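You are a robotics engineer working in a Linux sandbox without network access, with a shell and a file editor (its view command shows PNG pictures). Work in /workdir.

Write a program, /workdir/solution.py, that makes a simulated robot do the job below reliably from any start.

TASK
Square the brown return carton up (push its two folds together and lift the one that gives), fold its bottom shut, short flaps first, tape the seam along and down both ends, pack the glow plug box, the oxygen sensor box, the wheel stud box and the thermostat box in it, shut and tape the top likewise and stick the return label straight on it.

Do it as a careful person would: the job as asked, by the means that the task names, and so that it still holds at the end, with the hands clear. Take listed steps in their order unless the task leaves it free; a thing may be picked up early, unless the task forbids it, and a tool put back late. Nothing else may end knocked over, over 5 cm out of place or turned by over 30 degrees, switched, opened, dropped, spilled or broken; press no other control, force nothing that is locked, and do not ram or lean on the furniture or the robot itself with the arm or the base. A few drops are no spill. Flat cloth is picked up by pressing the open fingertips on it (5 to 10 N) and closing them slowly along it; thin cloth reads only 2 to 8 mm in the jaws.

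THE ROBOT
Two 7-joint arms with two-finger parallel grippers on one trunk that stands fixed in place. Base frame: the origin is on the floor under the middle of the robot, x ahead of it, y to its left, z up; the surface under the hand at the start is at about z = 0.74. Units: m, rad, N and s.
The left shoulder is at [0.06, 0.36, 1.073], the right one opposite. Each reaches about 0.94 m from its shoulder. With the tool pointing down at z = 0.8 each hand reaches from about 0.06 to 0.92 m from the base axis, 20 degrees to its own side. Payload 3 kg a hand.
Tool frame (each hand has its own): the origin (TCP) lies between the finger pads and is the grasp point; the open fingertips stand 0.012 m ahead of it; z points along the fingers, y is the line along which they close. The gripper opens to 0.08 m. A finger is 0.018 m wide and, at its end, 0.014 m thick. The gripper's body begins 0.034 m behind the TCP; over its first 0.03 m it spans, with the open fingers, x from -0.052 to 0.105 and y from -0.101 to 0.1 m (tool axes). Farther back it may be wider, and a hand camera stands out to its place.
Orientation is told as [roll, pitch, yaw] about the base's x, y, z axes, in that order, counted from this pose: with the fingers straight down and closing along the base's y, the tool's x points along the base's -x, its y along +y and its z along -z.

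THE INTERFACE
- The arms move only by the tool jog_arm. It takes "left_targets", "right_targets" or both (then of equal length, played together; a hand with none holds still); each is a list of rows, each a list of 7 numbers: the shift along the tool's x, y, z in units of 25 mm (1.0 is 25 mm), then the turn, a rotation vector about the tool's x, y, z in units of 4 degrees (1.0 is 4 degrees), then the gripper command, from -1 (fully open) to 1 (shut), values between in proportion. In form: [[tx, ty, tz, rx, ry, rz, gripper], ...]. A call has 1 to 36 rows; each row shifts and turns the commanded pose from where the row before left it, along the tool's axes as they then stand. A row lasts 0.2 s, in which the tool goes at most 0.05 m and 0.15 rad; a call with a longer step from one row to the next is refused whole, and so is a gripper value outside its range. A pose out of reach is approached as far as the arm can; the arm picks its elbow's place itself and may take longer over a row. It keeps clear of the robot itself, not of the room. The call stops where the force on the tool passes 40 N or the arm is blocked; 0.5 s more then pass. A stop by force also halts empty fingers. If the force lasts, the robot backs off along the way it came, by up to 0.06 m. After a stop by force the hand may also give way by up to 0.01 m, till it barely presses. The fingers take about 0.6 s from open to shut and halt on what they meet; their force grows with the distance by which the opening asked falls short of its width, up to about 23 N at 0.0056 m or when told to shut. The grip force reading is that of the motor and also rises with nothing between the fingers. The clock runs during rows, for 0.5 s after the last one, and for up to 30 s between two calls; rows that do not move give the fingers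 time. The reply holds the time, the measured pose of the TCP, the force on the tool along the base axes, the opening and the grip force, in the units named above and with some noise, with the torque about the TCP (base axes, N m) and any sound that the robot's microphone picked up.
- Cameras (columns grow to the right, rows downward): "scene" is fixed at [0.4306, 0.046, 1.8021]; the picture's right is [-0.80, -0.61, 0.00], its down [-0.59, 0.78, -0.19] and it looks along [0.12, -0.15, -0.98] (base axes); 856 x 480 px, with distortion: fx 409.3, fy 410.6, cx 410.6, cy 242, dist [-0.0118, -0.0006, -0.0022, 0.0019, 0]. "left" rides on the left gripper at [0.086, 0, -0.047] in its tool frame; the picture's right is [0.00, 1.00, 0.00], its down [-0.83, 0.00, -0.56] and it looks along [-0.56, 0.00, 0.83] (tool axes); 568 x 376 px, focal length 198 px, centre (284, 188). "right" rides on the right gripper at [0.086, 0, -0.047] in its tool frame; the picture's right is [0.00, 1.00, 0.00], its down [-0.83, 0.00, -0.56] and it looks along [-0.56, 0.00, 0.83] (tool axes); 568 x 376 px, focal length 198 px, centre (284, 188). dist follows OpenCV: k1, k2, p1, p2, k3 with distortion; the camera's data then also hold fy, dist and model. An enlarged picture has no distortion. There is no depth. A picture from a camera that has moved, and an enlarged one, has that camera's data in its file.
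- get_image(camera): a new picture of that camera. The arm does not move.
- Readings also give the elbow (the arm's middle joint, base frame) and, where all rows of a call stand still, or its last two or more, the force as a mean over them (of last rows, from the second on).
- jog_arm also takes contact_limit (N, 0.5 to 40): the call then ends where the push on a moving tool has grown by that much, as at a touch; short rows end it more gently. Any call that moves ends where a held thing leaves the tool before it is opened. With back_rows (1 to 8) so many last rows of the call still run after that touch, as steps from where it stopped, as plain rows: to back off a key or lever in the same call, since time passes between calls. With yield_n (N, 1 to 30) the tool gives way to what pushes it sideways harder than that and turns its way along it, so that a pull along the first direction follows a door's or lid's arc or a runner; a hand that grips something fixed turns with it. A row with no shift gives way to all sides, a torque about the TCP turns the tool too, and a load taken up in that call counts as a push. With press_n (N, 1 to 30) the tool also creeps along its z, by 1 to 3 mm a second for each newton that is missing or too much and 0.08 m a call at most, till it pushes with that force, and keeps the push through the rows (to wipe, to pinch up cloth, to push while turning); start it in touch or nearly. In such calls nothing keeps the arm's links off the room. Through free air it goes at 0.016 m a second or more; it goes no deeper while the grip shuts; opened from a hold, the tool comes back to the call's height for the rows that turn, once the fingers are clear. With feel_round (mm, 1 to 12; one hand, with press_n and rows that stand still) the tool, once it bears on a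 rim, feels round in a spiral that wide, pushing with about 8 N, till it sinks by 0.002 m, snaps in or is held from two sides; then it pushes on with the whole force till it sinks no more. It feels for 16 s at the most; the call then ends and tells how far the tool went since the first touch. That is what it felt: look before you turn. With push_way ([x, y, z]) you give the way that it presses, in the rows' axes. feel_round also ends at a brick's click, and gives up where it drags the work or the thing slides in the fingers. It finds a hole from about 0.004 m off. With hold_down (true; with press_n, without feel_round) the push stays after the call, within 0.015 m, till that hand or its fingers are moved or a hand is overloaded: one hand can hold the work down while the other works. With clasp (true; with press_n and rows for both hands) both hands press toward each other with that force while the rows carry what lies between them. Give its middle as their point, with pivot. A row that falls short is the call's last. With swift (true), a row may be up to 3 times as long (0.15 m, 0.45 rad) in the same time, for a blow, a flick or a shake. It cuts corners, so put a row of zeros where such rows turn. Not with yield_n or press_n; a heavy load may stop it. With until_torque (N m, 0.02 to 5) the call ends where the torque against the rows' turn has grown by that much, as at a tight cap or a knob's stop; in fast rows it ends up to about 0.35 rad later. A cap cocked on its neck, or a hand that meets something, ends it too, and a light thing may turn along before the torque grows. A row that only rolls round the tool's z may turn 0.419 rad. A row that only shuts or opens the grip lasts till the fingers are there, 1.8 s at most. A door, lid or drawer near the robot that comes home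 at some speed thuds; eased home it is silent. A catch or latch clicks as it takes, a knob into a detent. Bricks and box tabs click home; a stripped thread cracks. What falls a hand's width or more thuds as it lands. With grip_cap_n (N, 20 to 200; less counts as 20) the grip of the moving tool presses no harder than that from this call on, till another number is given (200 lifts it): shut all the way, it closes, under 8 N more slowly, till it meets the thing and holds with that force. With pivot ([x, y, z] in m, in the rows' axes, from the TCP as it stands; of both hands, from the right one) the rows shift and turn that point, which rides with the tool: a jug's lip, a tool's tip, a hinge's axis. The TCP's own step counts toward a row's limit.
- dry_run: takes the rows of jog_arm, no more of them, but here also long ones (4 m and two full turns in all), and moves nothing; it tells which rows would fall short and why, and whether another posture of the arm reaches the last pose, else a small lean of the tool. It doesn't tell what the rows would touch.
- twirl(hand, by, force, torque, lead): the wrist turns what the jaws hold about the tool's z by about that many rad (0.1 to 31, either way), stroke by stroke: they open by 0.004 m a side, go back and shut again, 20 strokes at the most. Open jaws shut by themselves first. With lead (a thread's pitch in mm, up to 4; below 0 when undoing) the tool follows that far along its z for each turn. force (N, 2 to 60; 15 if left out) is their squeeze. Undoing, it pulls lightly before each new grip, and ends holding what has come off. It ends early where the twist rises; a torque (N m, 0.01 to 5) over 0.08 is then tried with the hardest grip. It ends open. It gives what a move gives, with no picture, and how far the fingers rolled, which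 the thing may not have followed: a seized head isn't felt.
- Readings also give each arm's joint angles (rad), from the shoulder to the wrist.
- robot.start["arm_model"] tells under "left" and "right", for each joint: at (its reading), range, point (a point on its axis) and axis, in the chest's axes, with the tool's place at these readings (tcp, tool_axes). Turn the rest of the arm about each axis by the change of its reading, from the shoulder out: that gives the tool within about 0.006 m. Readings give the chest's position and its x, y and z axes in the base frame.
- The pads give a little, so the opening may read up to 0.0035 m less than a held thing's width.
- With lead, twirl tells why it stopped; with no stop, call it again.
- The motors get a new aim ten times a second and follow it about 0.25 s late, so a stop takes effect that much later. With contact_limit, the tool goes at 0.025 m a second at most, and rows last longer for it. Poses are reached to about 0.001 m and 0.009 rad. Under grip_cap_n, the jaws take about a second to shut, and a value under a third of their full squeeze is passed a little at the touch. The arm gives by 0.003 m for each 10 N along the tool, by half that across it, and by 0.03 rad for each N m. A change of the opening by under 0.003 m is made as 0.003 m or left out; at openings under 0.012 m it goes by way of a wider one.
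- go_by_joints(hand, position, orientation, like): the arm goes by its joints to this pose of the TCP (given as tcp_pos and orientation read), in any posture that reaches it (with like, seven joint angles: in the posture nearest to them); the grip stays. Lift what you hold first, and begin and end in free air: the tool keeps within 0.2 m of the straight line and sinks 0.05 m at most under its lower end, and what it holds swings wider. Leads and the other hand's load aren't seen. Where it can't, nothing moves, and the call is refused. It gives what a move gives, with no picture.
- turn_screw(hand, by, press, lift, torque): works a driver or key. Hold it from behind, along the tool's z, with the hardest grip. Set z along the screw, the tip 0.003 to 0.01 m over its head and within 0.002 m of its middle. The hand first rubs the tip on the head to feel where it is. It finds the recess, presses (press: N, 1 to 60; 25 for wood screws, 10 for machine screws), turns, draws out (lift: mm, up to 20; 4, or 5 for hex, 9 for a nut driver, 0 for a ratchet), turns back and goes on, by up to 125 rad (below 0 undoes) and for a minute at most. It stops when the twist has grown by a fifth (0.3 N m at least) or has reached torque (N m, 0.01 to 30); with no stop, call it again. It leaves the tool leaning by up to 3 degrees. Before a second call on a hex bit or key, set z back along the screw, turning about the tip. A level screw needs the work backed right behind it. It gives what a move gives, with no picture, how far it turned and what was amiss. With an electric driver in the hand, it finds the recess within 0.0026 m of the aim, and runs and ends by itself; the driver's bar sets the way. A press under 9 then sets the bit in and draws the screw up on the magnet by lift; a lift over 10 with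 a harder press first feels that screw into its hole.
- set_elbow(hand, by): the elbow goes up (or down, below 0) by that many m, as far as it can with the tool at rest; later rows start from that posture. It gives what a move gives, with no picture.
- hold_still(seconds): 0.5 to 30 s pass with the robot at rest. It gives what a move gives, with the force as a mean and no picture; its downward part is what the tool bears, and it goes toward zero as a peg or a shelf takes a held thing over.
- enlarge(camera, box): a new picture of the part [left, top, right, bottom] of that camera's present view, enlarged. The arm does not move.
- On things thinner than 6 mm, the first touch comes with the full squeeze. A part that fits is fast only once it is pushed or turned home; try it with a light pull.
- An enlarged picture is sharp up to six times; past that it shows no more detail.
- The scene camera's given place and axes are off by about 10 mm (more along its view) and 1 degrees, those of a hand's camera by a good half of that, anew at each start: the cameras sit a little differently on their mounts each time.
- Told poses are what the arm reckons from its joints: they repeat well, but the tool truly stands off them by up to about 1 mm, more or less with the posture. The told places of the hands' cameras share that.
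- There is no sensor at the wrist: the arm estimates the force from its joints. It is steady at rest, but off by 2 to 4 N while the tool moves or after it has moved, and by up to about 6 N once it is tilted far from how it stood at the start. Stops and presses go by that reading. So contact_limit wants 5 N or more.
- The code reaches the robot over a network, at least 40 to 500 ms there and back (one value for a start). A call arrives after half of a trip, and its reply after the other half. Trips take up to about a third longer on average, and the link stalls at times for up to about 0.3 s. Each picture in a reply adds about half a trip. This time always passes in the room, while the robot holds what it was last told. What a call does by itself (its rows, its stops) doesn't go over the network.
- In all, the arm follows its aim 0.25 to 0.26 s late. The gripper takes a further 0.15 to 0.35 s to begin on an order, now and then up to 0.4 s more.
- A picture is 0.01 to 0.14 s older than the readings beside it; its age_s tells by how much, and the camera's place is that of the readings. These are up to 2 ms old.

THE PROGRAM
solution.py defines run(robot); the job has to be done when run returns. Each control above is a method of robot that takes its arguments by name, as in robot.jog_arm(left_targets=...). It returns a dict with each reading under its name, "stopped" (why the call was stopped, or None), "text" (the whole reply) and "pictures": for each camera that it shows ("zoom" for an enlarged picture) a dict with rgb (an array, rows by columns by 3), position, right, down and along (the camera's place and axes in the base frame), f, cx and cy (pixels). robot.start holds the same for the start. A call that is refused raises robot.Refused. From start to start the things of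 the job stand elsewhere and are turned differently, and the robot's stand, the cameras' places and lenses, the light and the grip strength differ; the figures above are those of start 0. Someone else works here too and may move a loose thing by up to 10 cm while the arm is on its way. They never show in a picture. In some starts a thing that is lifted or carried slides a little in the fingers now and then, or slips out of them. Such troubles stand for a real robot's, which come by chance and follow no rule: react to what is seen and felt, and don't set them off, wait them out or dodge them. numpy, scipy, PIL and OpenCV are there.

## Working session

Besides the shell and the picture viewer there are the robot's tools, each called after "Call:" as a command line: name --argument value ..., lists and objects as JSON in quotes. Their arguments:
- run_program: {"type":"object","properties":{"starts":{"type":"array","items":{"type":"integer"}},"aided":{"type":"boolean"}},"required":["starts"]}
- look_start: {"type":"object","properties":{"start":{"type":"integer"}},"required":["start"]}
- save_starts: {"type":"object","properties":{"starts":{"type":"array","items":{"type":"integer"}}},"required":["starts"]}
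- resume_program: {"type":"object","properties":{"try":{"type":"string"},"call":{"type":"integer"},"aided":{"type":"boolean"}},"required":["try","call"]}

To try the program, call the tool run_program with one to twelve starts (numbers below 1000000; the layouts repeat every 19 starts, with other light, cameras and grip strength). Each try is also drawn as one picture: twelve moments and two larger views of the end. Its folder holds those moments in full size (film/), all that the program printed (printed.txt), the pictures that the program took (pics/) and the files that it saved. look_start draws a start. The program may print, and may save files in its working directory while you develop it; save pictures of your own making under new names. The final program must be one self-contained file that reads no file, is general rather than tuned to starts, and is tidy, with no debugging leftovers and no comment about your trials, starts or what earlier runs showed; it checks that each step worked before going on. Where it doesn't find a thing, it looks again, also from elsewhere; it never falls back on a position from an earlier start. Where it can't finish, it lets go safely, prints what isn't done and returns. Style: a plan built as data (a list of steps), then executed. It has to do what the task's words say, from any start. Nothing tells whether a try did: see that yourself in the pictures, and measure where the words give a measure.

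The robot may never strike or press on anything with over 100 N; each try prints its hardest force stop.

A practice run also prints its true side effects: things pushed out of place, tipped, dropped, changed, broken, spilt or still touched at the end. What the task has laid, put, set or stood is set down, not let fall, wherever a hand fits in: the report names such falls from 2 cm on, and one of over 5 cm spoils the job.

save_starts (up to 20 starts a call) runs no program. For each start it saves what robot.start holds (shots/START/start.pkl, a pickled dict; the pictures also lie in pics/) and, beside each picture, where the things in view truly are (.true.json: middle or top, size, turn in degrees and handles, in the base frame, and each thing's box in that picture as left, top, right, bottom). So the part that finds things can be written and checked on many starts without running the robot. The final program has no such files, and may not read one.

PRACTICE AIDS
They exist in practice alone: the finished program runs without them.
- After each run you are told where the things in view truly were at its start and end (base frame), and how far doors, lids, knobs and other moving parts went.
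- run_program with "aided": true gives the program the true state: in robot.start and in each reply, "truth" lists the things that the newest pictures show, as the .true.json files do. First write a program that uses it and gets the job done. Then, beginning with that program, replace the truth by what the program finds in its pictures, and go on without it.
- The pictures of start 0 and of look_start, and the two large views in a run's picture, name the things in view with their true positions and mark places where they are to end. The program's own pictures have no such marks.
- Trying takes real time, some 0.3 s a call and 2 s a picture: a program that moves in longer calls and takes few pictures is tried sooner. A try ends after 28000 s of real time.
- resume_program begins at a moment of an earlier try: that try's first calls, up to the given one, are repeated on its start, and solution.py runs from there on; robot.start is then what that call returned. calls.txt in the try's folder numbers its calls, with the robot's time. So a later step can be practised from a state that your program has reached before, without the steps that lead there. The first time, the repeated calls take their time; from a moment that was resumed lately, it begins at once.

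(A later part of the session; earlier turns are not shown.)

Call:
run_program --starts '[159,160,161,162,163,171,172,173,174,175,176,177]' --aided true

```text
start 159: the program ran to its end; ended at 1518 s after 796 calls; force stops 0; side effects: none; picture: runs/099_start159/film.png
truly, at the start (base frame, m): glow plug box middle [0.407, -0.154, 0.754], turned 36.0 degrees; brown return carton inside top [0.586, -0.09, 0.828], turned -91.0 degrees; oxygen sensor box middle [0.484, 0.095, 0.762], turned -94.0 degrees; wheel stud box middle [0.397, 0.2, 0.76], turned -68.0 degrees; thermostat box middle [0.423, -0.03, 0.765], turned -48.0 degrees; return label middle [0.632, 0.117, 0.815], turned -69.0 degrees; brown return carton back bottom flap middle [0.533, -0.259, 0.752], turned to 0.0 degrees (shut 90.0, open 0.0); brown return carton back wall middle [0.627, -0.261, 0.752], turned to 178.0 degrees (shut 90.0, open 0.0); label feeder middle [0.656, 0.126, 0.777], turned -69.0 degrees; brown return carton back top flap middle [0.721, -0.263, 0.752], turned to 0.0 degrees (shut 90.0, open 0.0); brown return carton front bottom flap middle [0.537, -0.089, 0.742], turned to 0.0 degrees (shut 90.0, open 0.0); brown return carton left bottom flap middle [0.542, -0.054, 0.749], turned to 0.0 degrees (shut 90.0, open 0.0); brown return carton left wall middle [0.632, -0.056, 0.749], turned to 2.0 degrees (shut 90.0, open 0.0); red tape gun middle [0.615, -0.601, 0.769], turned 5.0 degrees; brown return carton front top flap middle [0.725, -0.093, 0.742], turned to 0.0 degrees (shut 90.0, open 0.0); brown return carton left top flap middle [0.722, -0.058, 0.749], turned to 0.0 degrees (shut 90.0, open 0.0)
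truly, at the end (base frame, m): brown return carton middle [0.645, -0.221, 0.792], turned -82.0 degrees; return label middle [0.519, -0.239, 0.845], turned -172.0 degrees; brown return carton right top flap middle [0.57, -0.314, 0.839], turned to 89.8 degrees (shut 90.0, open 0.0); brown return carton back top flap middle [0.516, -0.244, 0.843], turned to 90.1 degrees (shut 90.0, open 0.0); brown return carton right wall middle [0.577, -0.356, 0.792], turned to 88.7 degrees (shut 90.0, open 0.0); brown return carton back wall middle [0.474, -0.25, 0.792], turned to 91.3 degrees (shut 90.0, open 0.0)
truly, parts that move: brown return carton back bottom flap turns from 90 (shut) to 0 (open) degrees: 0 at the start, 0 to 90.3 on the way, 90 at the end; brown return carton back wall turns from 90 (shut) to 0 (open) degrees: 178 at the start, 45.2 to 178 on the way, 91.3 at the end; brown return carton back top flap turns from 90 (shut) to 0 (open) degrees: 0 at the start, -95.7 to 90.3 on the way, 90.1 at the end; brown return carton front bottom flap turns from 90 (shut) to 0 (open) degrees: 0 at the start, 0 to 90.3 on the way, 90 at the end; brown return carton left bottom flap turns from 90 (shut) to 0 (open) degrees: 0 at the start, -1.1 to 142.5 on the way, 89.7 at the end; brown return carton left wall turns from 90 (shut) to 0 (open) degrees: 2 at the start, 2 to 134.8 on the way, 88.7 at the end; brown return carton front top flap turns from 90 (shut) to 0 (open) degrees: 0 at the start, -75.6 to 90.3 on the way, 90.1 at the end; brown return carton left top flap turns from 90 (shut) to 0 (open) degrees: 0 at the start, -85 to 103 on the way, 89.8 at the end

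start 160: the program ran to its end; ended at 1047 s after 764 calls; force stops 0; side effects: pr gun on the floor; picture: runs/099_start160/film.png
truly, at the start (base frame, m): brown return carton middle [0.742, -0.166, 0.742], turned -93.0 degrees; glow plug box middle [0.603, 0.112, 0.754], turned -115.0 degrees; brown return carton inside top [0.698, -0.164, 0.828], turned -93.0 degrees; oxygen sensor box middle [0.635, 0.235, 0.762], turned -16.0 degrees; wheel stud box middle [0.738, 0.109, 0.76], turned 43.0 degrees; thermostat box middle [0.726, 0.011, 0.765], turned -116.0 degrees; return label middle [0.874, 0.045, 0.815], turned -105.0 degrees; brown return carton front bottom flap middle [0.649, -0.161, 0.742], turned to 0.0 degrees (shut 90.0, open 0.0); brown return carton left bottom flap middle [0.654, -0.126, 0.749], turned to 0.0 degrees (shut 90.0, open 0.0); brown return carton back bottom flap middle [0.64, -0.331, 0.752], turned to 0.0 degrees (shut 90.0, open 0.0); brown return carton left wall middle [0.744, -0.131, 0.749], turned to 2.0 degrees (shut 90.0, open 0.0); label feeder middle [0.9, 0.039, 0.777], turned -105.0 degrees; brown return carton back wall middle [0.734, -0.336, 0.752], turned to 178.0 degrees (shut 90.0, open 0.0); brown return carton left top flap middle [0.834, -0.136, 0.749], turned to 0.0 degrees (shut 90.0, open 0.0); brown return carton front top flap middle [0.836, -0.171, 0.742], turned to 0.0 degrees (shut 90.0, open 0.0); brown return carton back top flap middle [0.827, -0.341, 0.752], turned to 0.0 degrees (shut 90.0, open 0.0)
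truly, at the end (base frame, m): brown return carton middle [0.562, -0.16, 0.876], turned -84.0 degrees; glow plug box middle [0.768, 0.241, 0.754], turned -116.0 degrees; brown return carton inside top [0.648, -0.151, 0.921], turned -84.0 degrees; oxygen sensor box middle [0.635, 0.235, 0.762], turned -16.0 degrees; wheel stud box middle [0.686, 0.321, 0.76], turned 42.0 degrees; thermostat box middle [0.749, 0.122, 0.765], turned -115.0 degrees; return label middle [0.874, 0.045, 0.815], turned -105.0 degrees; brown return carton back bottom flap middle [0.701, -0.148, 0.953], turned to 53.4 degrees (shut 90.0, open 0.0); brown return carton front bottom flap middle [0.596, -0.156, 0.953], turned to 53.3 degrees (shut 90.0, open 0.0); brown return carton left bottom flap middle [0.64, -0.074, 0.925], turned to 88.1 degrees (shut 90.0, open 0.0); brown return carton left wall middle [0.636, -0.031, 0.876], turned to 89.1 degrees (shut 90.0, open 0.0); brown return carton right bottom flap middle [0.657, -0.23, 0.923], turned to 90.0 degrees (shut 90.0, open 0.0); brown return carton back wall middle [0.735, -0.145, 0.876], turned to 90.9 degrees (shut 90.0, open 0.0); brown return carton right wall middle [0.661, -0.273, 0.876], turned to 89.1 degrees (shut 90.0, open 0.0); brown return carton left top flap middle [0.636, -0.031, 0.787], turned to 0.0 degrees (shut 90.0, open 0.0)
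truly, parts that move: brown return carton front bottom flap turns from 90 (shut) to 0 (open) degrees: 0 at the start, 0 to 90.3 on the way, 53.3 at the end; brown return carton left bottom flap turns from 90 (shut) to 0 (open) degrees: 0 at the start, -1.9 to 137.5 on the way, 88.1 at the end; brown return carton back bottom flap turns from 90 (shut) to 0 (open) degrees: 0 at the start, 0 to 90.3 on the way, 53.4 at the end; brown return carton left wall turns from 90 (shut) to 0 (open) degrees: 2 at the start, 2 to 134 on the way, 89.1 at the end; brown return carton back wall turns from 90 (shut) to 0 (open) degrees: 178 at the start, 46 to 178 on the way, 90.9 at the end; brown return carton left top flap turns from 90 (shut) to 0 (open) degrees: 0 at the start, 0 to 0 on the way, 0 at the end; brown return carton front top flap turns from 90 (shut) to 0 (open) degrees: 0 at the start, 0 to 0.8 on the way, 0.8 at the end; brown return carton back top flap turns from 90 (shut) to 0 (open) degrees: 0 at the start, 0 to 2.6 on the way, 1.5 at the end

start 161: the program ran to its end; ended at 1128 s after 672 calls; force stops 0; side effects: none; picture: runs/099_start161/film.png
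truly, at the start (base frame, m): brown return carton middle [0.6, -0.115, 0.742], turned -90.0 degrees; glow plug box middle [0.446, 0.271, 0.754], turned -112.0 degrees; brown return carton inside top [0.555, -0.115, 0.828], turned -90.0 degrees; oxygen sensor box middle [0.683, 0.274, 0.762], turned 120.0 degrees; wheel stud box middle [0.542, 0.318, 0.76], turned -87.0 degrees; thermostat box middle [0.564, 0.074, 0.765], turned -117.0 degrees; return label middle [0.705, 0.145, 0.815], turned -90.0 degrees; label feeder middle [0.731, 0.145, 0.777], turned -90.0 degrees; brown return carton back bottom flap middle [0.506, -0.285, 0.752], turned to 0.0 degrees (shut 90.0, open 0.0); brown return carton back wall middle [0.6, -0.285, 0.752], turned to 178.0 degrees (shut 90.0, open 0.0); brown return carton front bottom flap middle [0.506, -0.115, 0.742], turned to 0.0 degrees (shut 90.0, open 0.0); brown return carton left bottom flap middle [0.51, -0.08, 0.749], turned to 0.0 degrees (shut 90.0, open 0.0); brown return carton back top flap middle [0.694, -0.285, 0.752], turned to 0.0 degrees (shut 90.0, open 0.0); brown return carton left wall middle [0.6, -0.08, 0.749], turned to 2.0 degrees (shut 90.0, open 0.0); brown return carton front top flap middle [0.694, -0.115, 0.742], turned to 0.0 degrees (shut 90.0, open 0.0); brown return carton left top flap middle [0.69, -0.08, 0.749], turned to 0.0 degrees (shut 90.0, open 0.0)
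truly, at the end (base frame, m): brown return carton middle [0.657, -0.184, 0.792], turned -82.0 degrees; return label middle [0.53, -0.201, 0.845], turned -173.0 degrees
truly, parts that move: brown return carton back bottom flap turns from 90 (shut) to 0 (open) degrees: 0 at the start, 0 to 90.3 on the way, 90 at the end; brown return carton back wall turns from 90 (shut) to 0 (open) degrees: 178 at the start, 45.8 to 178 on the way, 92.3 at the end; brown return carton front bottom flap turns from 90 (shut) to 0 (open) degrees: 0 at the start, 0 to 90.3 on the way, 90 at the end; brown return carton left bottom flap turns from 90 (shut) to 0 (open) degrees: 0 at the start, -0.8 to 147.3 on the way, 89.7 at the end; brown return carton back top flap turns from 90 (shut) to 0 (open) degrees: 0 at the start, -95.7 to 90.3 on the way, 90.2 at the end; brown return carton left wall turns from 90 (shut) to 0 (open) degrees: 2 at the start, 2 to 134.2 on the way, 87.7 at the end; brown return carton front top flap turns from 90 (shut) to 0 (open) degrees: 0 at the start, -74.9 to 90.3 on the way, 90.2 at the end; brown return carton left top flap turns from 90 (shut) to 0 (open) degrees: 0 at the start, -83.7 to 106.5 on the way, 89.9 at the end

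start 162: the program ran to its end; ended at 1306 s after 723 calls; force stops 0; side effects: none; picture: runs/099_start162/film.png
truly, at the start (base frame, m): brown return carton middle [0.69, -0.203, 0.742], turned -74.0 degrees; glow plug box middle [0.593, 0.064, 0.754], turned -88.0 degrees; brown return carton inside top [0.647, -0.216, 0.828], turned -74.0 degrees; oxygen sensor box middle [0.706, 0.0, 0.762], turned 163.0 degrees; wheel stud box middle [0.717, 0.093, 0.76], turned 92.0 degrees; thermostat box middle [0.681, 0.289, 0.765], turned 15.0 degrees; return label middle [0.83, 0.093, 0.815], turned -88.0 degrees; brown return carton back bottom flap middle [0.648, -0.393, 0.752], turned to 0.0 degrees (shut 90.0, open 0.0); brown return carton front bottom flap middle [0.6, -0.23, 0.742], turned to 0.0 degrees (shut 90.0, open 0.0); brown return carton left bottom flap middle [0.594, -0.195, 0.749], turned to 0.0 degrees (shut 90.0, open 0.0); brown return carton back wall middle [0.738, -0.366, 0.752], turned to 178.0 degrees (shut 90.0, open 0.0); brown return carton left wall middle [0.68, -0.169, 0.749], turned to 2.0 degrees (shut 90.0, open 0.0); brown return carton back top flap middle [0.828, -0.339, 0.752], turned to 0.0 degrees (shut 90.0, open 0.0); brown return carton front top flap middle [0.78, -0.176, 0.742], turned to 0.0 degrees (shut 90.0, open 0.0); brown return carton left top flap middle [0.766, -0.144, 0.749], turned to 0.0 degrees (shut 90.0, open 0.0); label feeder middle [0.856, 0.094, 0.777], turned -88.0 degrees
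truly, at the end (base frame, m): brown return carton middle [0.693, -0.157, 0.792], turned -84.0 degrees; return label middle [0.569, -0.17, 0.845], turned -174.0 degrees
truly, parts that move: brown return carton back bottom flap turns from 90 (shut) to 0 (open) degrees: 0 at the start, 0 to 90.3 on the way, 90 at the end; brown return carton front bottom flap turns from 90 (shut) to 0 (open) degrees: 0 at the start, 0 to 90.3 on the way, 90 at the end; brown return carton left bottom flap turns from 90 (shut) to 0 (open) degrees: 0 at the start, -1 to 149.8 on the way, 89.7 at the end; brown return carton back wall turns from 90 (shut) to 0 (open) degrees: 178 at the start, 45.4 to 178 on the way, 91.1 at the end; brown return carton left wall turns from 90 (shut) to 0 (open) degrees: 2 at the start, 2 to 134.6 on the way, 88.9 at the end; brown return carton back top flap turns from 90 (shut) to 0 (open) degrees: 0 at the start, -98.1 to 90.3 on the way, 90.2 at the end; brown return carton front top flap turns from 90 (shut) to 0 (open) degrees: 0 at the start, -78.5 to 90.3 on the way, 90.1 at the end; brown return carton left top flap turns from 90 (shut) to 0 (open) degrees: 0 at the start, -84.3 to 104.9 on the way, 89.9 at the end

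start 163: the program ran to its end; ended at 1520 s after 875 calls; force stops 0; side effects: none; picture: runs/099_start163/film.png
truly, at the start (base frame, m): brown return carton middle [0.447, -0.119, 0.742], turned -76.0 degrees; glow plug box middle [0.549, 0.073, 0.754], turned 160.0 degrees; brown return carton inside top [0.404, -0.129, 0.828], turned -76.0 degrees; oxygen sensor box middle [0.541, 0.168, 0.762], turned 164.0 degrees; wheel stud box middle [0.408, 0.153, 0.76], turned 14.0 degrees; thermostat box middle [0.533, 0.304, 0.765], turned -162.0 degrees; return label middle [0.689, 0.082, 0.815], turned -118.0 degrees; brown return carton back top flap middle [0.579, -0.261, 0.752], turned to 0.0 degrees (shut 90.0, open 0.0); brown return carton back wall middle [0.488, -0.284, 0.752], turned to 178.0 degrees (shut 90.0, open 0.0); brown return carton front top flap middle [0.539, -0.096, 0.742], turned to 0.0 degrees (shut 90.0, open 0.0); brown return carton left top flap middle [0.527, -0.063, 0.749], turned to 0.0 degrees (shut 90.0, open 0.0); brown return carton left wall middle [0.439, -0.085, 0.749], turned to 2.0 degrees (shut 90.0, open 0.0); label feeder middle [0.712, 0.069, 0.777], turned -118.0 degrees; brown return carton back bottom flap middle [0.397, -0.306, 0.752], turned to 0.0 degrees (shut 90.0, open 0.0); leaflet middle [0.936, -0.191, 0.873], turned -87.0 degrees; red tape gun middle [0.633, -0.507, 0.769], turned 32.0 degrees
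truly, at the end (base frame, m): brown return carton middle [0.635, -0.233, 0.792], turned -89.0 degrees; return label middle [0.507, -0.234, 0.845], turned -179.0 degrees; brown return carton right top flap middle [0.549, -0.316, 0.839], turned to 89.8 degrees (shut 90.0, open 0.0); brown return carton right wall middle [0.551, -0.359, 0.792], turned to 88.2 degrees (shut 90.0, open 0.0); brown return carton back top flap middle [0.505, -0.24, 0.843], turned to 90.1 degrees (shut 90.0, open 0.0); brown return carton back wall middle [0.462, -0.241, 0.792], turned to 91.8 degrees (shut 90.0, open 0.0)
truly, parts that move: brown return carton back top flap turns from 90 (shut) to 0 (open) degrees: 0 at the start, -93.3 to 90.3 on the way, 90.1 at the end; brown return carton back wall turns from 90 (shut) to 0 (open) degrees: 178 at the start, 45.7 to 178 on the way, 91.8 at the end; brown return carton front top flap turns from 90 (shut) to 0 (open) degrees: 0 at the start, -73.4 to 90.3 on the way, 90 at the end; brown return carton left top flap turns from 90 (shut) to 0 (open) degrees: 0 at the start, -83.8 to 102.9 on the way, 89.8 at the end; brown return carton left wall turns from 90 (shut) to 0 (open) degrees: 2 at the start, 2 to 134.3 on the way, 88.2 at the end; brown return carton back bottom flap turns from 90 (shut) to 0 (open) degrees: 0 at the start, -1.4 to 90.3 on the way, 90 at the end; brown return carton left bottom flap turns from 90 (shut) to 0 (open) degrees: 0 at the start, -1.1 to 146.1 on the way, 89.7 at the end; brown return carton front bottom flap turns from 90 (shut) to 0 (open) degrees: 0 at the start, -1.4 to 90.3 on the way, 90 at the end

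start 171: the program ran to its end; ended at 1488 s after 744 calls; force stops 0; side effects: none; picture: runs/099_start171/film.png
truly, at the start (base frame, m): brown return carton middle [0.6, -0.165, 0.742], turned -90.0 degrees; glow plug box middle [0.655, 0.221, 0.754], turned 79.0 degrees; brown return carton inside top [0.555, -0.165, 0.828], turned -90.0 degrees; oxygen sensor box middle [0.597, 0.029, 0.762], turned 47.0 degrees; wheel stud box middle [0.492, 0.152, 0.76], turned 50.0 degrees; thermostat box middle [0.486, 0.035, 0.765], turned 131.0 degrees; return label middle [0.705, 0.095, 0.815], turned -90.0 degrees; brown return carton back bottom flap middle [0.506, -0.335, 0.752], turned to 0.0 degrees (shut 90.0, open 0.0); brown return carton front bottom flap middle [0.506, -0.165, 0.742], turned to 0.0 degrees (shut 90.0, open 0.0); brown return carton left bottom flap middle [0.51, -0.13, 0.749], turned to 0.0 degrees (shut 90.0, open 0.0); brown return carton back wall middle [0.6, -0.335, 0.752], turned to 178.0 degrees (shut 90.0, open 0.0); brown return carton left wall middle [0.6, -0.13, 0.749], turned to 2.0 degrees (shut 90.0, open 0.0); label feeder middle [0.731, 0.095, 0.777], turned -90.0 degrees; brown return carton back top flap middle [0.694, -0.335, 0.752], turned to 0.0 degrees (shut 90.0, open 0.0); brown return carton front top flap middle [0.694, -0.165, 0.742], turned to 0.0 degrees (shut 90.0, open 0.0); brown return carton left top flap middle [0.69, -0.13, 0.749], turned to 0.0 degrees (shut 90.0, open 0.0)
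truly, at the end (base frame, m): brown return carton middle [0.667, -0.222, 0.792], turned -82.0 degrees; return label middle [0.541, -0.237, 0.845], turned -171.0 degrees; brown return carton right top flap middle [0.592, -0.314, 0.839], turned to 89.9 degrees (shut 90.0, open 0.0); brown return carton back top flap middle [0.538, -0.244, 0.843], turned to 90.2 degrees (shut 90.0, open 0.0)
truly, parts that move: brown return carton back bottom flap turns from 90 (shut) to 0 (open) degrees: 0 at the start, 0 to 90.3 on the way, 90 at the end; brown return carton front bottom flap turns from 90 (shut) to 0 (open) degrees: 0 at the start, 0 to 90.3 on the way, 90 at the end; brown return carton left bottom flap turns from 90 (shut) to 0 (open) degrees: 0 at the start, -1 to 142.7 on the way, 89.7 at the end; brown return carton back wall turns from 90 (shut) to 0 (open) degrees: 178 at the start, 46.1 to 178 on the way, 91 at the end; brown return carton left wall turns from 90 (shut) to 0 (open) degrees: 2 at the start, 2 to 133.9 on the way, 89 at the end; brown return carton back top flap turns from 90 (shut) to 0 (open) degrees: 0 at the start, -93.8 to 90.3 on the way, 90.2 at the end; brown return carton front top flap turns from 90 (shut) to 0 (open) degrees: 0 at the start, -71.4 to 90.3 on the way, 90.1 at the end; brown return carton left top flap turns from 90 (shut) to 0 (open) degrees: 0 at the start, -83.6 to 100.6 on the way, 89.9 at the end

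start 172: the program ran to its end; ended at 1248 s after 779 calls; force stops 0; side effects: none; picture: runs/099_start172/film.png
truly, at the start (base frame, m): brown return carton middle [0.7, -0.065, 0.742], turned -90.0 degrees; glow plug box middle [0.552, 0.184, 0.754], turned 175.0 degrees; brown return carton inside top [0.655, -0.065, 0.828], turned -90.0 degrees; oxygen sensor box middle [0.688, 0.144, 0.762], turned -120.0 degrees; wheel stud box middle [0.594, 0.322, 0.76], turned -155.0 degrees; thermostat box middle [0.68, 0.349, 0.765], turned -151.0 degrees; return label middle [0.805, 0.195, 0.815], turned -90.0 degrees; brown return carton back bottom flap middle [0.606, -0.235, 0.752], turned to 0.0 degrees (shut 90.0, open 0.0); brown return carton back wall middle [0.7, -0.235, 0.752], turned to 178.0 degrees (shut 90.0, open 0.0); brown return carton front bottom flap middle [0.606, -0.065, 0.742], turned to 0.0 degrees (shut 90.0, open 0.0); brown return carton left bottom flap middle [0.61, -0.03, 0.749], turned to 0.0 degrees (shut 90.0, open 0.0); brown return carton left wall middle [0.7, -0.03, 0.749], turned to 2.0 degrees (shut 90.0, open 0.0); brown return carton back top flap middle [0.794, -0.235, 0.752], turned to 0.0 degrees (shut 90.0, open 0.0); brown return carton front top flap middle [0.794, -0.065, 0.742], turned to 0.0 degrees (shut 90.0, open 0.0); brown return carton left top flap middle [0.79, -0.03, 0.749], turned to 0.0 degrees (shut 90.0, open 0.0); red tape gun middle [0.714, -0.488, 0.769], turned 5.0 degrees
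truly, at the end (base frame, m): brown return carton middle [0.694, -0.153, 0.792], turned -84.0 degrees; return label middle [0.564, -0.165, 0.845], turned -175.0 degrees
truly, parts that move: brown return carton back bottom flap turns from 90 (shut) to 0 (open) degrees: 0 at the start, 0 to 90.3 on the way, 90 at the end; brown return carton back wall turns from 90 (shut) to 0 (open) degrees: 178 at the start, 45.8 to 178 on the way, 91.3 at the end; brown return carton front bottom flap turns from 90 (shut) to 0 (open) degrees: 0 at the start, 0 to 90.3 on the way, 90 at the end; brown return carton left bottom flap turns from 90 (shut) to 0 (open) degrees: 0 at the start, -0.9 to 148.3 on the way, 89.7 at the end; brown return carton left wall turns from 90 (shut) to 0 (open) degrees: 2 at the start, 2 to 134.2 on the way, 88.7 at the end; brown return carton back top flap turns from 90 (shut) to 0 (open) degrees: 0 at the start, -95.8 to 90.3 on the way, 90.2 at the end; brown return carton front top flap turns from 90 (shut) to 0 (open) degrees: 0 at the start, -76.1 to 90.3 on the way, 90.2 at the end; brown return carton left top flap turns from 90 (shut) to 0 (open) degrees: 0 at the start, -81.7 to 101.4 on the way, 89.9 at the end

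start 173: the program ran to its end; ended at 1670 s after 1003 calls; force stops 0; side effects: none; picture: runs/099_start173/film.png
truly, at the start (base frame, m): brown return carton middle [0.501, -0.104, 0.742], turned -84.0 degrees; glow plug box middle [0.536, 0.109, 0.754], turned -47.0 degrees; brown return carton inside top [0.456, -0.109, 0.828], turned -84.0 degrees; oxygen sensor box middle [0.714, 0.286, 0.762], turned 155.0 degrees; wheel stud box middle [0.445, 0.316, 0.76], turned 45.0 degrees; thermostat box middle [0.596, 0.247, 0.765], turned -112.0 degrees; return label middle [0.69, 0.112, 0.815], turned -97.0 degrees; brown return carton front top flap middle [0.594, -0.094, 0.742], turned to 0.0 degrees (shut 90.0, open 0.0); brown return carton back top flap middle [0.612, -0.263, 0.752], turned to 0.0 degrees (shut 90.0, open 0.0); brown return carton left top flap middle [0.586, -0.06, 0.749], turned to 0.0 degrees (shut 90.0, open 0.0); brown return carton back wall middle [0.519, -0.273, 0.752], turned to 178.0 degrees (shut 90.0, open 0.0); brown return carton left wall middle [0.497, -0.069, 0.749], turned to 2.0 degrees (shut 90.0, open 0.0); brown return carton front bottom flap middle [0.407, -0.115, 0.742], turned to 0.0 degrees (shut 90.0, open 0.0); brown return carton back bottom flap middle [0.426, -0.283, 0.752], turned to 0.0 degrees (shut 90.0, open 0.0); brown return carton left bottom flap middle [0.407, -0.079, 0.749], turned to 0.0 degrees (shut 90.0, open 0.0); label feeder middle [0.716, 0.109, 0.777], turned -97.0 degrees
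truly, at the end (base frame, m): brown return carton middle [0.649, -0.202, 0.792], turned -86.0 degrees; return label middle [0.523, -0.209, 0.845], turned -175.0 degrees; brown return carton right top flap middle [0.567, -0.291, 0.839], turned to 89.9 degrees (shut 90.0, open 0.0); brown return carton right wall middle [0.572, -0.334, 0.792], turned to 87.7 degrees (shut 90.0, open 0.0)
truly, parts that move: brown return carton front top flap turns from 90 (shut) to 0 (open) degrees: 0 at the start, -77.2 to 90.3 on the way, 90.2 at the end; brown return carton back top flap turns from 90 (shut) to 0 (open) degrees: 0 at the start, -95.9 to 90.3 on the way, 90.2 at the end; brown return carton left top flap turns from 90 (shut) to 0 (open) degrees: 0 at the start, -82.6 to 104.5 on the way, 89.9 at the end; brown return carton back wall turns from 90 (shut) to 0 (open) degrees: 178 at the start, 45.1 to 178 on the way, 92.3 at the end; brown return carton left wall turns from 90 (shut) to 0 (open) degrees: 2 at the start, 2 to 134.9 on the way, 87.7 at the end; brown return carton front bottom flap turns from 90 (shut) to 0 (open) degrees: 0 at the start, 0 to 90.3 on the way, 90 at the end; brown return carton back bottom flap turns from 90 (shut) to 0 (open) degrees: 0 at the start, 0 to 90.3 on the way, 90 at the end; brown return carton left bottom flap turns from 90 (shut) to 0 (open) degrees: 0 at the start, -0.4 to 144.9 on the way, 89.7 at the end

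start 174: the program ran to its end; ended at 1249 s after 764 calls; force stops 0; side effects: none; picture: runs/099_start174/film.png
truly, at the start (base frame, m): brown return carton middle [0.626, -0.242, 0.742], turned -102.0 degrees; glow plug box middle [0.566, 0.254, 0.754], turned -81.0 degrees; brown return carton inside top [0.582, -0.233, 0.828], turned -102.0 degrees; oxygen sensor box middle [0.479, 0.053, 0.762], turned -77.0 degrees; wheel stud box middle [0.653, 0.225, 0.76], turned 23.0 degrees; thermostat box middle [0.46, -0.106, 0.765], turned -2.0 degrees; return label middle [0.638, 0.034, 0.815], turned -74.0 degrees; brown return carton back wall middle [0.59, -0.408, 0.752], turned to 178.0 degrees (shut 90.0, open 0.0); brown return carton back bottom flap middle [0.498, -0.389, 0.752], turned to 0.0 degrees (shut 90.0, open 0.0); brown return carton front bottom flap middle [0.534, -0.223, 0.742], turned to 0.0 degrees (shut 90.0, open 0.0); brown return carton left wall middle [0.633, -0.208, 0.749], turned to 2.0 degrees (shut 90.0, open 0.0); brown return carton left bottom flap middle [0.545, -0.189, 0.749], turned to 0.0 degrees (shut 90.0, open 0.0); brown return carton back top flap middle [0.681, -0.428, 0.752], turned to 0.0 degrees (shut 90.0, open 0.0); label feeder middle [0.663, 0.042, 0.777], turned -74.0 degrees; brown return carton front top flap middle [0.717, -0.262, 0.742], turned to 0.0 degrees (shut 90.0, open 0.0); brown return carton left top flap middle [0.721, -0.227, 0.749], turned to 0.0 degrees (shut 90.0, open 0.0)
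truly, at the end (base frame, m): brown return carton middle [0.626, -0.178, 0.792], turned -83.0 degrees; return label middle [0.499, -0.193, 0.845], turned -173.0 degrees; brown return carton right top flap middle [0.548, -0.27, 0.839], turned to 89.9 degrees (shut 90.0, open 0.0); brown return carton right wall middle [0.554, -0.313, 0.792], turned to 87.8 degrees (shut 90.0, open 0.0)
truly, parts that move: brown return carton back wall turns from 90 (shut) to 0 (open) degrees: 178 at the start, 46.5 to 178 on the way, 92.2 at the end; brown return carton back bottom flap turns from 90 (shut) to 0 (open) degrees: 0 at the start, 0 to 90.3 on the way, 90 at the end; brown return carton front bottom flap turns from 90 (shut) to 0 (open) degrees: 0 at the start, 0 to 90.3 on the way, 90 at the end; brown return carton left wall turns from 90 (shut) to 0 (open) degrees: 2 at the start, 2 to 133.5 on the way, 87.8 at the end; brown return carton left bottom flap turns from 90 (shut) to 0 (open) degrees: 0 at the start, -1.3 to 145.9 on the way, 89.7 at the end; brown return carton back top flap turns from 90 (shut) to 0 (open) degrees: 0 at the start, -97.7 to 90.3 on the way, 90.2 at the end; brown return carton front top flap turns from 90 (shut) to 0 (open) degrees: 0 at the start, -77.6 to 90.3 on the way, 90.1 at the end; brown return carton left top flap turns from 90 (shut) to 0 (open) degrees: 0 at the start, -81.5 to 101.2 on the way, 89.9 at the end

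start 175: the program ran to its end; ended at 1090 s after 663 calls; force stops 0; side effects: none; picture: runs/099_start175/film.png
truly, at the start (base frame, m): brown return carton middle [0.552, -0.264, 0.742], turned -87.0 degrees; glow plug box middle [0.521, 0.25, 0.754], turned -32.0 degrees; brown return carton inside top [0.507, -0.266, 0.828], turned -87.0 degrees; oxygen sensor box middle [0.6, 0.103, 0.762], turned 95.0 degrees; wheel stud box middle [0.697, 0.169, 0.76], turned 36.0 degrees; thermostat box middle [0.586, -0.064, 0.765], turned -24.0 degrees; return label middle [0.722, 0.003, 0.815], turned -74.0 degrees; brown return carton back wall middle [0.56, -0.433, 0.752], turned to 178.0 degrees (shut 90.0, open 0.0); brown return carton back bottom flap middle [0.466, -0.438, 0.752], turned to 0.0 degrees (shut 90.0, open 0.0); brown return carton back top flap middle [0.653, -0.429, 0.752], turned to 0.0 degrees (shut 90.0, open 0.0); brown return carton front bottom flap middle [0.458, -0.268, 0.742], turned to 0.0 degrees (shut 90.0, open 0.0); brown return carton left wall middle [0.55, -0.229, 0.749], turned to 2.0 degrees (shut 90.0, open 0.0); brown return carton left bottom flap middle [0.46, -0.233, 0.749], turned to 0.0 degrees (shut 90.0, open 0.0); brown return carton front top flap middle [0.645, -0.259, 0.742], turned to 0.0 degrees (shut 90.0, open 0.0); brown return carton left top flap middle [0.64, -0.224, 0.749], turned to 0.0 degrees (shut 90.0, open 0.0); label feeder middle [0.747, 0.01, 0.777], turned -74.0 degrees
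truly, at the end (base frame, m): brown return carton middle [0.674, -0.187, 0.792], turned -80.0 degrees; return label middle [0.544, -0.203, 0.845], turned -169.0 degrees
truly, parts that move: brown return carton back wall turns from 90 (shut) to 0 (open) degrees: 178 at the start, 45.7 to 178 on the way, 89 at the end; brown return carton back bottom flap turns from 90 (shut) to 0 (open) degrees: 0 at the start, -0.3 to 90.3 on the way, 90 at the end; brown return carton back top flap turns from 90 (shut) to 0 (open) degrees: 0 at the start, -95.7 to 90.3 on the way, 90.2 at the end; brown return carton front bottom flap turns from 90 (shut) to 0 (open) degrees: 0 at the start, -0.4 to 90.3 on the way, 90 at the end; brown return carton left wall turns from 90 (shut) to 0 (open) degrees: 2 at the start, 2 to 134.3 on the way, 91 at the end; brown return carton left bottom flap turns from 90 (shut) to 0 (open) degrees: 0 at the start, -0.7 to 144.1 on the way, 89.7 at the end; brown return carton front top flap turns from 90 (shut) to 0 (open) degrees: 0 at the start, -75.1 to 90.3 on the way, 90.2 at the end; brown return carton left top flap turns from 90 (shut) to 0 (open) degrees: 0 at the start, -84.6 to 102.1 on the way, 89.9 at the end

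start 176: the program ran to its end; ended at 1377 s after 821 calls; force stops 0; side effects: none; picture: runs/099_start176/film.png
truly, at the start (base frame, m): brown return carton middle [0.683, -0.201, 0.742], turned -89.0 degrees; glow plug box middle [0.507, 0.062, 0.754], turned 46.0 degrees; brown return carton inside top [0.638, -0.202, 0.828], turned -89.0 degrees; oxygen sensor box middle [0.744, -0.025, 0.762], turned -5.0 degrees; wheel stud box middle [0.539, 0.178, 0.76], turned -129.0 degrees; thermostat box middle [0.621, 0.009, 0.765], turned 96.0 degrees; return label middle [0.729, 0.139, 0.815], turned -117.0 degrees; label feeder middle [0.752, 0.127, 0.777], turned -117.0 degrees; brown return carton back bottom flap middle [0.593, -0.374, 0.752], turned to 0.0 degrees (shut 90.0, open 0.0); brown return carton back wall middle [0.687, -0.371, 0.752], turned to 178.0 degrees (shut 90.0, open 0.0); brown return carton front bottom flap middle [0.589, -0.204, 0.742], turned to 0.0 degrees (shut 90.0, open 0.0); brown return carton left bottom flap middle [0.592, -0.168, 0.749], turned to 0.0 degrees (shut 90.0, open 0.0); brown return carton left wall middle [0.682, -0.166, 0.749], turned to 2.0 degrees (shut 90.0, open 0.0); brown return carton back top flap middle [0.781, -0.369, 0.752], turned to 0.0 degrees (shut 90.0, open 0.0); brown return carton front top flap middle [0.777, -0.199, 0.742], turned to 0.0 degrees (shut 90.0, open 0.0); brown return carton left top flap middle [0.772, -0.164, 0.749], turned to 0.0 degrees (shut 90.0, open 0.0)
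truly, at the end (base frame, m): brown return carton middle [0.651, -0.194, 0.792], turned -82.0 degrees; return label middle [0.524, -0.212, 0.845], turned -172.0 degrees; brown return carton right top flap middle [0.576, -0.288, 0.839], turned to 89.9 degrees (shut 90.0, open 0.0)
truly, parts that move: brown return carton back bottom flap turns from 90 (shut) to 0 (open) degrees: 0 at the start, 0 to 90.3 on the way, 90 at the end; brown return carton back wall turns from 90 (shut) to 0 (open) degrees: 178 at the start, 46.3 to 178 on the way, 92.2 at the end; brown return carton front bottom flap turns from 90 (shut) to 0 (open) degrees: 0 at the start, 0 to 90.3 on the way, 90 at the end; brown return carton left bottom flap turns from 90 (shut) to 0 (open) degrees: 0 at the start, -1.9 to 145.8 on the way, 89.7 at the end; brown return carton left wall turns from 90 (shut) to 0 (open) degrees: 2 at the start, 2 to 133.7 on the way, 87.8 at the end; brown return carton back top flap turns from 90 (shut) to 0 (open) degrees: 0 at the start, -96 to 90.3 on the way, 90.2 at the end; brown return carton front top flap turns from 90 (shut) to 0 (open) degrees: 0 at the start, -77.2 to 90.3 on the way, 90.2 at the end; brown return carton left top flap turns from 90 (shut) to 0 (open) degrees: 0 at the start, -83.7 to 101.9 on the way, 89.9 at the end

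start 177: the program ran to its end; ended at 1301 s after 813 calls; force stops 1, the hardest at 42 N; side effects: pr carton front top is still touched; pr carton back top is still touched; picture: runs/099_start177/film.png
truly, at the start (base frame, m): brown return carton middle [0.404, -0.193, 0.742], turned -86.0 degrees; glow plug box middle [0.305, 0.076, 0.754], turned 74.0 degrees; brown return carton inside top [0.36, -0.196, 0.828], turned -86.0 degrees; oxygen sensor box middle [0.425, 0.05, 0.762], turned -93.0 degrees; wheel stud box middle [0.359, 0.182, 0.76], turned -179.0 degrees; thermostat box middle [0.408, 0.255, 0.765], turned 1.0 degrees; return label middle [0.555, 0.095, 0.815], turned -90.0 degrees; label feeder middle [0.581, 0.095, 0.777], turned -90.0 degrees; brown return carton back top flap middle [0.508, -0.357, 0.752], turned to 0.0 degrees (shut 90.0, open 0.0); brown return carton back wall middle [0.415, -0.363, 0.752], turned to 178.0 degrees (shut 90.0, open 0.0); brown return carton front top flap middle [0.498, -0.187, 0.742], turned to 0.0 degrees (shut 90.0, open 0.0); brown return carton left top flap middle [0.492, -0.152, 0.749], turned to 0.0 degrees (shut 90.0, open 0.0); leaflet middle [0.829, -0.25, 0.873], turned -90.0 degrees; water pump box middle [0.86, 0.27, 0.805], turned -85.0 degrees; brown return carton left wall middle [0.402, -0.158, 0.749], turned to 2.0 degrees (shut 90.0, open 0.0); brown return carton back bottom flap middle [0.321, -0.368, 0.752], turned to 0.0 degrees (shut 90.0, open 0.0)
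truly, at the end (base frame, m): brown return carton middle [0.576, -0.239, 0.792], turned -93.0 degrees; glow plug box middle [0.483, -0.167, 0.761], turned -7.0 degrees; brown return carton inside top [0.489, -0.235, 0.748], turned -93.0 degrees; oxygen sensor box middle [0.467, -0.31, 0.77], turned -175.0 degrees; wheel stud box middle [0.448, -0.234, 0.763], turned 89.0 degrees; thermostat box middle [0.508, -0.231, 0.768], turned -91.0 degrees; return label middle [0.555, 0.095, 0.815], turned -90.0 degrees; brown return carton front top flap middle [0.533, -0.237, 0.843], turned to 90.3 degrees (shut 90.0, open 0.0); brown return carton back top flap middle [0.373, -0.235, 0.875], turned to -43.2 degrees (shut 90.0, open 0.0); brown return carton right top flap middle [0.484, -0.316, 0.839], turned to 90.0 degrees (shut 90.0, open 0.0); brown return carton front bottom flap middle [0.533, -0.237, 0.742], turned to 90.0 degrees (shut 90.0, open 0.0); brown return carton right wall middle [0.483, -0.36, 0.792], turned to 87.7 degrees (shut 90.0, open 0.0); brown return carton back wall middle [0.402, -0.237, 0.792], turned to 92.3 degrees (shut 90.0, open 0.0); brown return carton right bottom flap middle [0.484, -0.316, 0.745], turned to 89.7 degrees (shut 90.0, open 0.0); brown return carton left top flap middle [0.495, -0.159, 0.839], turned to 90.0 degrees (shut 90.0, open 0.0); brown return carton back bottom flap middle [0.446, -0.239, 0.742], turned to 90.0 degrees (shut 90.0, open 0.0)
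truly, parts that move: brown return carton back top flap turns from 90 (shut) to 0 (open) degrees: 0 at the start, -75.7 to 3 on the way, -43.2 at the end; brown return carton back wall turns from 90 (shut) to 0 (open) degrees: 178 at the start, 46.9 to 178 on the way, 92.3 at the end; brown return carton front top flap turns from 90 (shut) to 0 (open) degrees: 0 at the start, -76.6 to 90.3 on the way, 90.3 at the end; brown return carton left top flap turns from 90 (shut) to 0 (open) degrees: 0 at the start, -82.7 to 101.7 on the way, 90 at the end; brown return carton left wall turns from 90 (shut) to 0 (open) degrees: 2 at the start, 2 to 133.1 on the way, 87.7 at the end; brown return carton back bottom flap turns from 90 (shut) to 0 (open) degrees: 0 at the start, 0 to 90.3 on the way, 90 at the end; brown return carton left bottom flap turns from 90 (shut) to 0 (open) degrees: 0 at the start, -0.6 to 144.2 on the way, 89.7 at the end; brown return carton front bottom flap turns from 90 (shut) to 0 (open) degrees: 0 at the start, 0 to 90.3 on the way, 90 at the end
```

```bash
cd /workdir; dev/LL | grep -E "^#####|TROUBLE|END|SLID|MOVED|REFUSED|!|^label|Error|posture$" | cut -c1-150
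```

```text
##### 099_start159
#71   !jog_arm stopped in row 6 (left hand): F changed by as much as was asked
TROUBLE a move was cut short: stopped in row 6 (left hand): the force on the tool changed by as much as was asked; the commanded pose now lies on the 
   posture
#285   !jog_arm heard: snap
   posture
#590   !jog_arm left hand out of reach, approached as far as the arm can: row 5 (row 5: the arm would meet the other arm; short by 0.024 m and 0.0 rad
TROUBLE a move was cut short: left hand out of reach, approached as far as the arm can: row 5 (row 5: the arm would meet the other arm; short by 0.024
#594   !jog_arm heard: snap
   posture
#684   !dry_run left hand would fall short: row 3 (row 3: the arm would meet the other arm; short by 0.011 m and 0.0 rad; another posture of the arm r
#700   !jog_arm heard: snap, rip
#704   !jog_arm heard: snap
label (array([4., 2., 0.]), np.float64(-0.1807246954381867))
END 796 t=1518
##### 099_start160
#56   !jog_arm stopped in row 6 (left hand): F changed by as much as was asked
#221   !dry_run right hand would fall short: row 4, 5, 6 (row 4: the arm would meet the other arm; short by 0.132 m and 0.0 rad; another posture of th
   posture
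#224   !jog_arm stopped in row 6 (right hand): the held thing left the tool
TROUBLE a move was cut short: stopped in row 6 (right hand): the held thing left the tool; the commanded pose is now the measured one
#235   !dry_run right hand would fall short: row 3, 4, 5, 6 (row 3: joint 5, 6 at its end (1 is at the shoulder); short by 0.008 m and 0.157 rad; anot
#258   MOVED red tape gun [  2 -33 -10] 0
#259   MOVED red tape gun [ -3 -59 -14] -4
TROUBLE there is nothing firm under the fingers
#281   MOVED red tape gun [ -5 -54 -25] 0
TROUBLE the tape gun is not back in its place
#636   !jog_arm heard: thud
TROUBLE the tape gun is nowhere to be seen
TROUBLE the tape gun is nowhere to be seen
TROUBLE the tape gun is nowhere to be seen
TROUBLE the tape gun is nowhere to be seen
RuntimeError: TIRED
END 764 t=1046
##### 099_start161
   posture
#251   !jog_arm heard: snap
#278   !jog_arm left hand out of reach, approached as far as the arm can: row 2 (row 2: joint 1, 7 at its end (1 is at the shoulder); short by 0.03 m 
TROUBLE a move was cut short: left hand out of reach, approached as far as the arm can: row 2 (row 2: joint 1, 7 at its end (1 is at the shoulder); sh
   posture
#579   !jog_arm heard: snap
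label (array([2., 1., 0.]), np.float64(-0.35624300134998066))
END 672 t=1128
##### 099_start162
#55   !jog_arm stopped in row 4 (left hand): the held thing left the tool
TROUBLE a move was cut short: stopped in row 4 (left hand): the held thing left the tool; the commanded pose is now the measured one
#120   !jog_arm stopped in row 6 (left hand): F changed by as much as was asked
   posture
#310   !jog_arm heard: snap
#381   MOVED carton [-20 -20   0] -5
#425   SLID oxygen sensor box [0. 4. 2.] tilt 0
#500   MOVED carton [ 0 14  0] 2
#576   !dry_run right hand would fall short: row 4, 5, 6 (row 4: the arm would meet the other arm; short by 0.125 m and 0.0 rad; another posture of th
   posture
#632   !jog_arm heard: snap
label (array([6., 4., 0.]), np.float64(-0.05620556238704921))
END 723 t=1306
##### 099_start163
   posture
#243   !jog_arm heard: snap
#304   MOVED carton [  1 -12   0] -1
#328   !dry_run left hand would fall short: row 4, 5, 6 (row 4: joint 1 at its end (1 is at the shoulder); short by 0.023 m and 0.017 rad; another pos
#405   !jog_arm the left forearm leant on something, up to 5 N
   posture
#530   !dry_run left hand would fall short: row 3, 4, 5, 6 (row 3: the arm would meet the other arm; short by 0.054 m and 0.0 rad; another posture of 
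#531   !dry_run left hand would fall short: row 3, 6 (row 3: the arm would meet the other arm; short by 0.02 m and 0.0 rad; another posture of the arm
#532   !dry_run left hand would fall short: row 3, 4, 5, 6 (row 3: the arm would meet the other arm; short by 0.058 m and 0.0 rad; no clear posture re
#548   !jog_arm left hand out of reach, approached as far as the arm can: row 4 (row 4: the arm would meet the other arm; short by 0.009 m and 0.0 rad
TROUBLE a move was cut short: left hand out of reach, approached as far as the arm can: row 4 (row 4: the arm would meet the other arm; short by 0.009
#552   !jog_arm heard: snap
   posture
#638   !dry_run left hand would fall short: row 3, 4, 5, 6 (row 3: the arm would meet the other arm; short by 0.054 m and 0.0 rad; another posture of 
#639   !dry_run left hand would fall short: row 3, 5 (row 3: the arm would meet the other arm; short by 0.02 m and 0.0 rad; another posture of the arm
#640   !dry_run left hand would fall short: row 3, 4, 5, 6 (row 3: the arm would meet the other arm; short by 0.058 m and 0.0 rad; no clear posture re
#658   !jog_arm left hand out of reach, approached as far as the arm can: row 4 (row 4: the arm would meet the other arm; short by 0.018 m and 0.0 rad
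TROUBLE a move was cut short: left hand out of reach, approached as far as the arm can: row 4 (row 4: the arm would meet the other arm; short by 0.018
#662   !jog_arm heard: snap
#672   !jog_arm stopped in row 6 (right hand): F changed by as much as was asked
   posture
#762   !dry_run left hand would fall short: row 3, 4, 5, 6 (row 3: the arm would meet the other arm; short by 0.043 m and 0.0 rad; another posture of 
#782   !jog_arm heard: snap
label (array([3., 1., 0.]), np.float64(-0.8041676481183799))
END 875 t=1520
##### 099_start171
   posture
#273   !jog_arm heard: snap
#334   MOVED carton [  4 -15   0] -1
#341   MOVED carton [14  3  0] -1
#359   !jog_arm stopped in row 4 (left hand): the held thing left the tool
TROUBLE a move was cut short: stopped in row 4 (left hand): the held thing left the tool; the commanded pose is now the measured one
#408   MOVED oxygen sensor box [11 -5  0] 1
#409   MOVED oxygen sensor box [ 55 -33   1] 3
#410   MOVED oxygen sensor box [14 -9 -1] 0
TROUBLE there is no room to take the oxygen sensor box
#506   SLID thermostat box [ 1.  5. -0.] tilt 0
   posture
#648   !jog_arm heard: snap, rip
#652   !jog_arm heard: snap
label (array([1., 2., 0.]), np.float64(1.2984680978879624))
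END 744 t=1488
##### 099_start172
#190   !dry_run right hand would fall short: row 4, 5, 6 (row 4: the arm would meet the other arm; short by 0.126 m and 0.0 rad; another posture of th
   posture
#243   !jog_arm heard: snap
#374   !jog_arm stopped in row 3 (left hand): the held thing left the tool
TROUBLE a move was cut short: stopped in row 3 (left hand): the held thing left the tool; the commanded pose is now the measured one
#527   !dry_run right hand would fall short: row 4, 5, 6 (row 4: the arm would meet the other arm; short by 0.123 m and 0.0 rad; another posture of th
   posture
TROUBLE there is nothing firm under the fingers
#570   !jog_arm heard: snap
#572   !jog_arm stopped in row 6 (right hand): F changed by as much as was asked
#589   MOVED carton [  4 -66   0] 8
#633   !dry_run right hand would fall short: row 4, 5, 6 (row 4: the arm would meet the other arm; short by 0.138 m and 0.0 rad; another posture of th
   posture
#687   !jog_arm heard: snap
label (array([ 5., -1.,  0.]), np.float64(-0.24040517373859416))
END 779 t=1248
##### 099_start173
   posture
#235   !jog_arm heard: snap
#296   MOVED carton [-4 15  0] -1
#343   !jog_arm stopped in row 4 (left hand): the held thing left the tool
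TROUBLE a move was cut short: stopped in row 4 (left hand): the held thing left the tool; the commanded pose is now the measured one
#451   MOVED carton [ -1 -13   0] -3
#530   !dry_run right hand would fall short: row 4, 5, 6 (row 4: the arm would meet the other arm; short by 0.133 m and 0.0 rad; another posture of th
   posture
#534   SLID red tape gun [28. -3. 44.] tilt 108
#561   !jog_arm heard: thud | stopped in row 5 (right hand): the held thing left the tool
TROUBLE a move was cut short: stopped in row 5 (right hand): the held thing left the tool; the commanded pose is now the measured one
#581   MOVED red tape gun [ 229  -39 -233] 19
#589   MOVED leaflet [16  2  0] 4
#605   MOVED red tape gun [-83  49   0] 0
#640   MOVED red tape gun [  1 -95   0] 0
#672   MOVED red tape gun [  2 -96   0] 0
#706   MOVED red tape gun [-83 -47   0] 0
#740   MOVED red tape gun [-84 -46   0] 0
TROUBLE the tape gun is not back in its place
#858   !dry_run right hand would fall short: row 4, 5, 6 (row 4: the arm would meet the other arm; short by 0.138 m and 0.0 rad; another posture of th
   posture
#910   !jog_arm heard: snap
label (array([1., 2., 0.]), np.float64(0.47960466148117575))
END 1003 t=1670
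##### 099_start174
#73   !jog_arm heard: thud | stopped in row 7 (left hand): the held thing left the tool
TROUBLE a move was cut short: stopped in row 7 (left hand): the held thing left the tool; the commanded pose is now the measured one
#177   !jog_arm left hand out of reach, approached as far as the arm can: row 2 (row 2: the arm would meet the robot's body; short by 0.017 m and 0.08
TROUBLE a move was cut short: left hand out of reach, approached as far as the arm can: row 2 (row 2: the arm would meet the robot's body; short by 0.
#181   !jog_arm left hand out of reach, approached as far as the arm can: row 2 (row 2: the arm would meet the other arm; short by 0.017 m and 0.0 rad
   posture
#327   !jog_arm heard: snap
#385   MOVED carton [-2 12  0] -1
#458   !jog_arm stopped in row 4 (left hand): the held thing left the tool
TROUBLE a move was cut short: stopped in row 4 (left hand): the held thing left the tool; the commanded pose is now the measured one
#578   !dry_run left hand would fall short: row 1, 2, 3, 4, 5, 6 (row 1: joint 6, 7 at its end (1 is at the shoulder); short by 0.075 m and 0.0 rad; a
#579   !dry_run left hand would fall short: row 1, 2, 3, 4, 5, 6 (row 1: joint 6, 7 at its end (1 is at the shoulder); short by 0.075 m and 0.0 rad; a
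#580   !jog_arm left hand out of reach, approached as far as the arm can: row 2 (row 2: joint 6, 7 at its end (1 is at the shoulder); short by 0.035 m
   posture
#650   !dry_run left hand would fall short: row 3 (row 3: the arm would meet the other arm; short by 0.019 m and 0.0 rad; another posture of the arm r
#669   !jog_arm heard: snap
label (array([2., 1., 0.]), np.float64(0.2634538246247473))
END 764 t=1249
##### 099_start175
#137   MOVED carton [  3 -15   0] 0
   posture
#246   !jog_arm heard: snap
#338   SLID glow plug box [-1. -1.  5.] tilt 1
   posture
#571   !jog_arm heard: snap
label (array([ 2., -1.,  0.]), np.float64(1.4050628378065966))
END 663 t=1090
##### 099_start176
#56   !jog_arm stopped in row 6 (left hand): F changed by as much as was asked
TROUBLE the fingers did not get a proper hold
   posture
#299   !jog_arm heard: snap
#546   !jog_arm stopped in row 12 (right hand): the held thing left the tool
TROUBLE a move was cut short: stopped in row 12 (right hand): the held thing left the tool; the commanded pose is now the measured one
#590   MOVED red tape gun [-84  47   0] 0
   posture
#725   !jog_arm heard: snap
label (array([2., 0., 0.]), np.float64(-0.3837180330368426))
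END 821 t=1377
##### 099_start177
   posture
#195   !go_by_joints stopped (right hand): the held thing left the tool
TROUBLE a swing was cut short: stopped (right hand): the held thing left the tool; the commanded pose is now the measured one
#199   MOVED red tape gun [ 135   16 -125] 5
#235   MOVED red tape gun [ -1 -16  -3] -9
#264   MOVED red tape gun [-80   8 -25] 11
#295   MOVED red tape gun [-97  -2   0] 1
#327   MOVED red tape gun [-96  -1   0] 1
   posture
#467   !jog_arm heard: snap
#525   MOVED carton [-2 15  0] -1
#532   MOVED carton [-28 -24   0] -7
#532   !jog_arm stopped in row 13 (left hand): F passed its limit at 42 N 
TROUBLE a move was cut short: stopped in row 13 (left hand): the force on the tool passed its limit at 42 N (the readings are from after the stop); th
#562   !jog_arm the left forearm leant on something, up to 10 N
#563   !jog_arm the left forearm leant on something, up to 18 N
#564   !jog_arm the left forearm leant on something, up to 16 N
#565   !jog_arm the left forearm leant on something, up to 16 N
#581   !jog_arm stopped in row 4 (left hand): the held thing left the tool
TROUBLE a move was cut short: stopped in row 4 (left hand): the held thing left the tool; the commanded pose is now the measured one
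#613   !jog_arm the left forearm leant on something, up to 17 N
#614   !jog_arm the left forearm leant on something, up to 17 N
#615   !jog_arm the left forearm leant on something, up to 7 N
#616   !jog_arm the left forearm leant on something, up to 7 N
#637   !jog_arm the left forearm leant on something, up to 6 N
#660   !jog_arm the left forearm leant on something, up to 29 N
#661   !jog_arm the left forearm leant on something, up to 16 N
#662   !jog_arm the left forearm leant on something, up to 8 N
#686   MOVED carton [ 7 40  0] 9
#722   !jog_arm left hand out of reach, approached as far as the arm can: row 7 (row 7: joint 1, 2 at its end (1 is at the shoulder); short by 0.013 m
TROUBLE a move was cut short: left hand out of reach, approached as far as the arm can: row 7 (row 7: joint 1, 2 at its end (1 is at the shoulder); sh
#726   !jog_arm left hand out of reach, approached as far as the arm can: row 5 (row 5: joint 1 at its end (1 is at the shoulder); short by 0.018 m an
#751   !jog_arm left hand out of reach, approached as far as the arm can: row 7 (row 7: joint 1, 2 at its end (1 is at the shoulder); short by 0.012 m
TROUBLE a move was cut short: left hand out of reach, approached as far as the arm can: row 7 (row 7: joint 1, 2 at its end (1 is at the shoulder); sh
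#755   !jog_arm left hand out of reach, approached as far as the arm can: row 5 (row 5: joint 1, 2 at its end (1 is at the shoulder); short by 0.017 m
#780   !jog_arm left hand out of reach, approached as far as the arm can: row 7 (row 7: joint 1, 2 at its end (1 is at the shoulder); short by 0.014 m
TROUBLE a move was cut short: left hand out of reach, approached as far as the arm can: row 7 (row 7: joint 1, 2 at its end (1 is at the shoulder); sh
#784   !jog_arm left hand out of reach, approached as far as the arm can: row 5 (row 5: joint 1, 2 at its end (1 is at the shoulder); short by 0.009 m
#811   !jog_arm left hand out of reach, approached as far as the arm can: row 7 (row 7: joint 1, 2 at its end (1 is at the shoulder); short by 0.014 m
TROUBLE a move was cut short: left hand out of reach, approached as far as the arm can: row 7 (row 7: joint 1, 2 at its end (1 is at the shoulder); sh
RuntimeError: TIRED
END 813 t=1301
```

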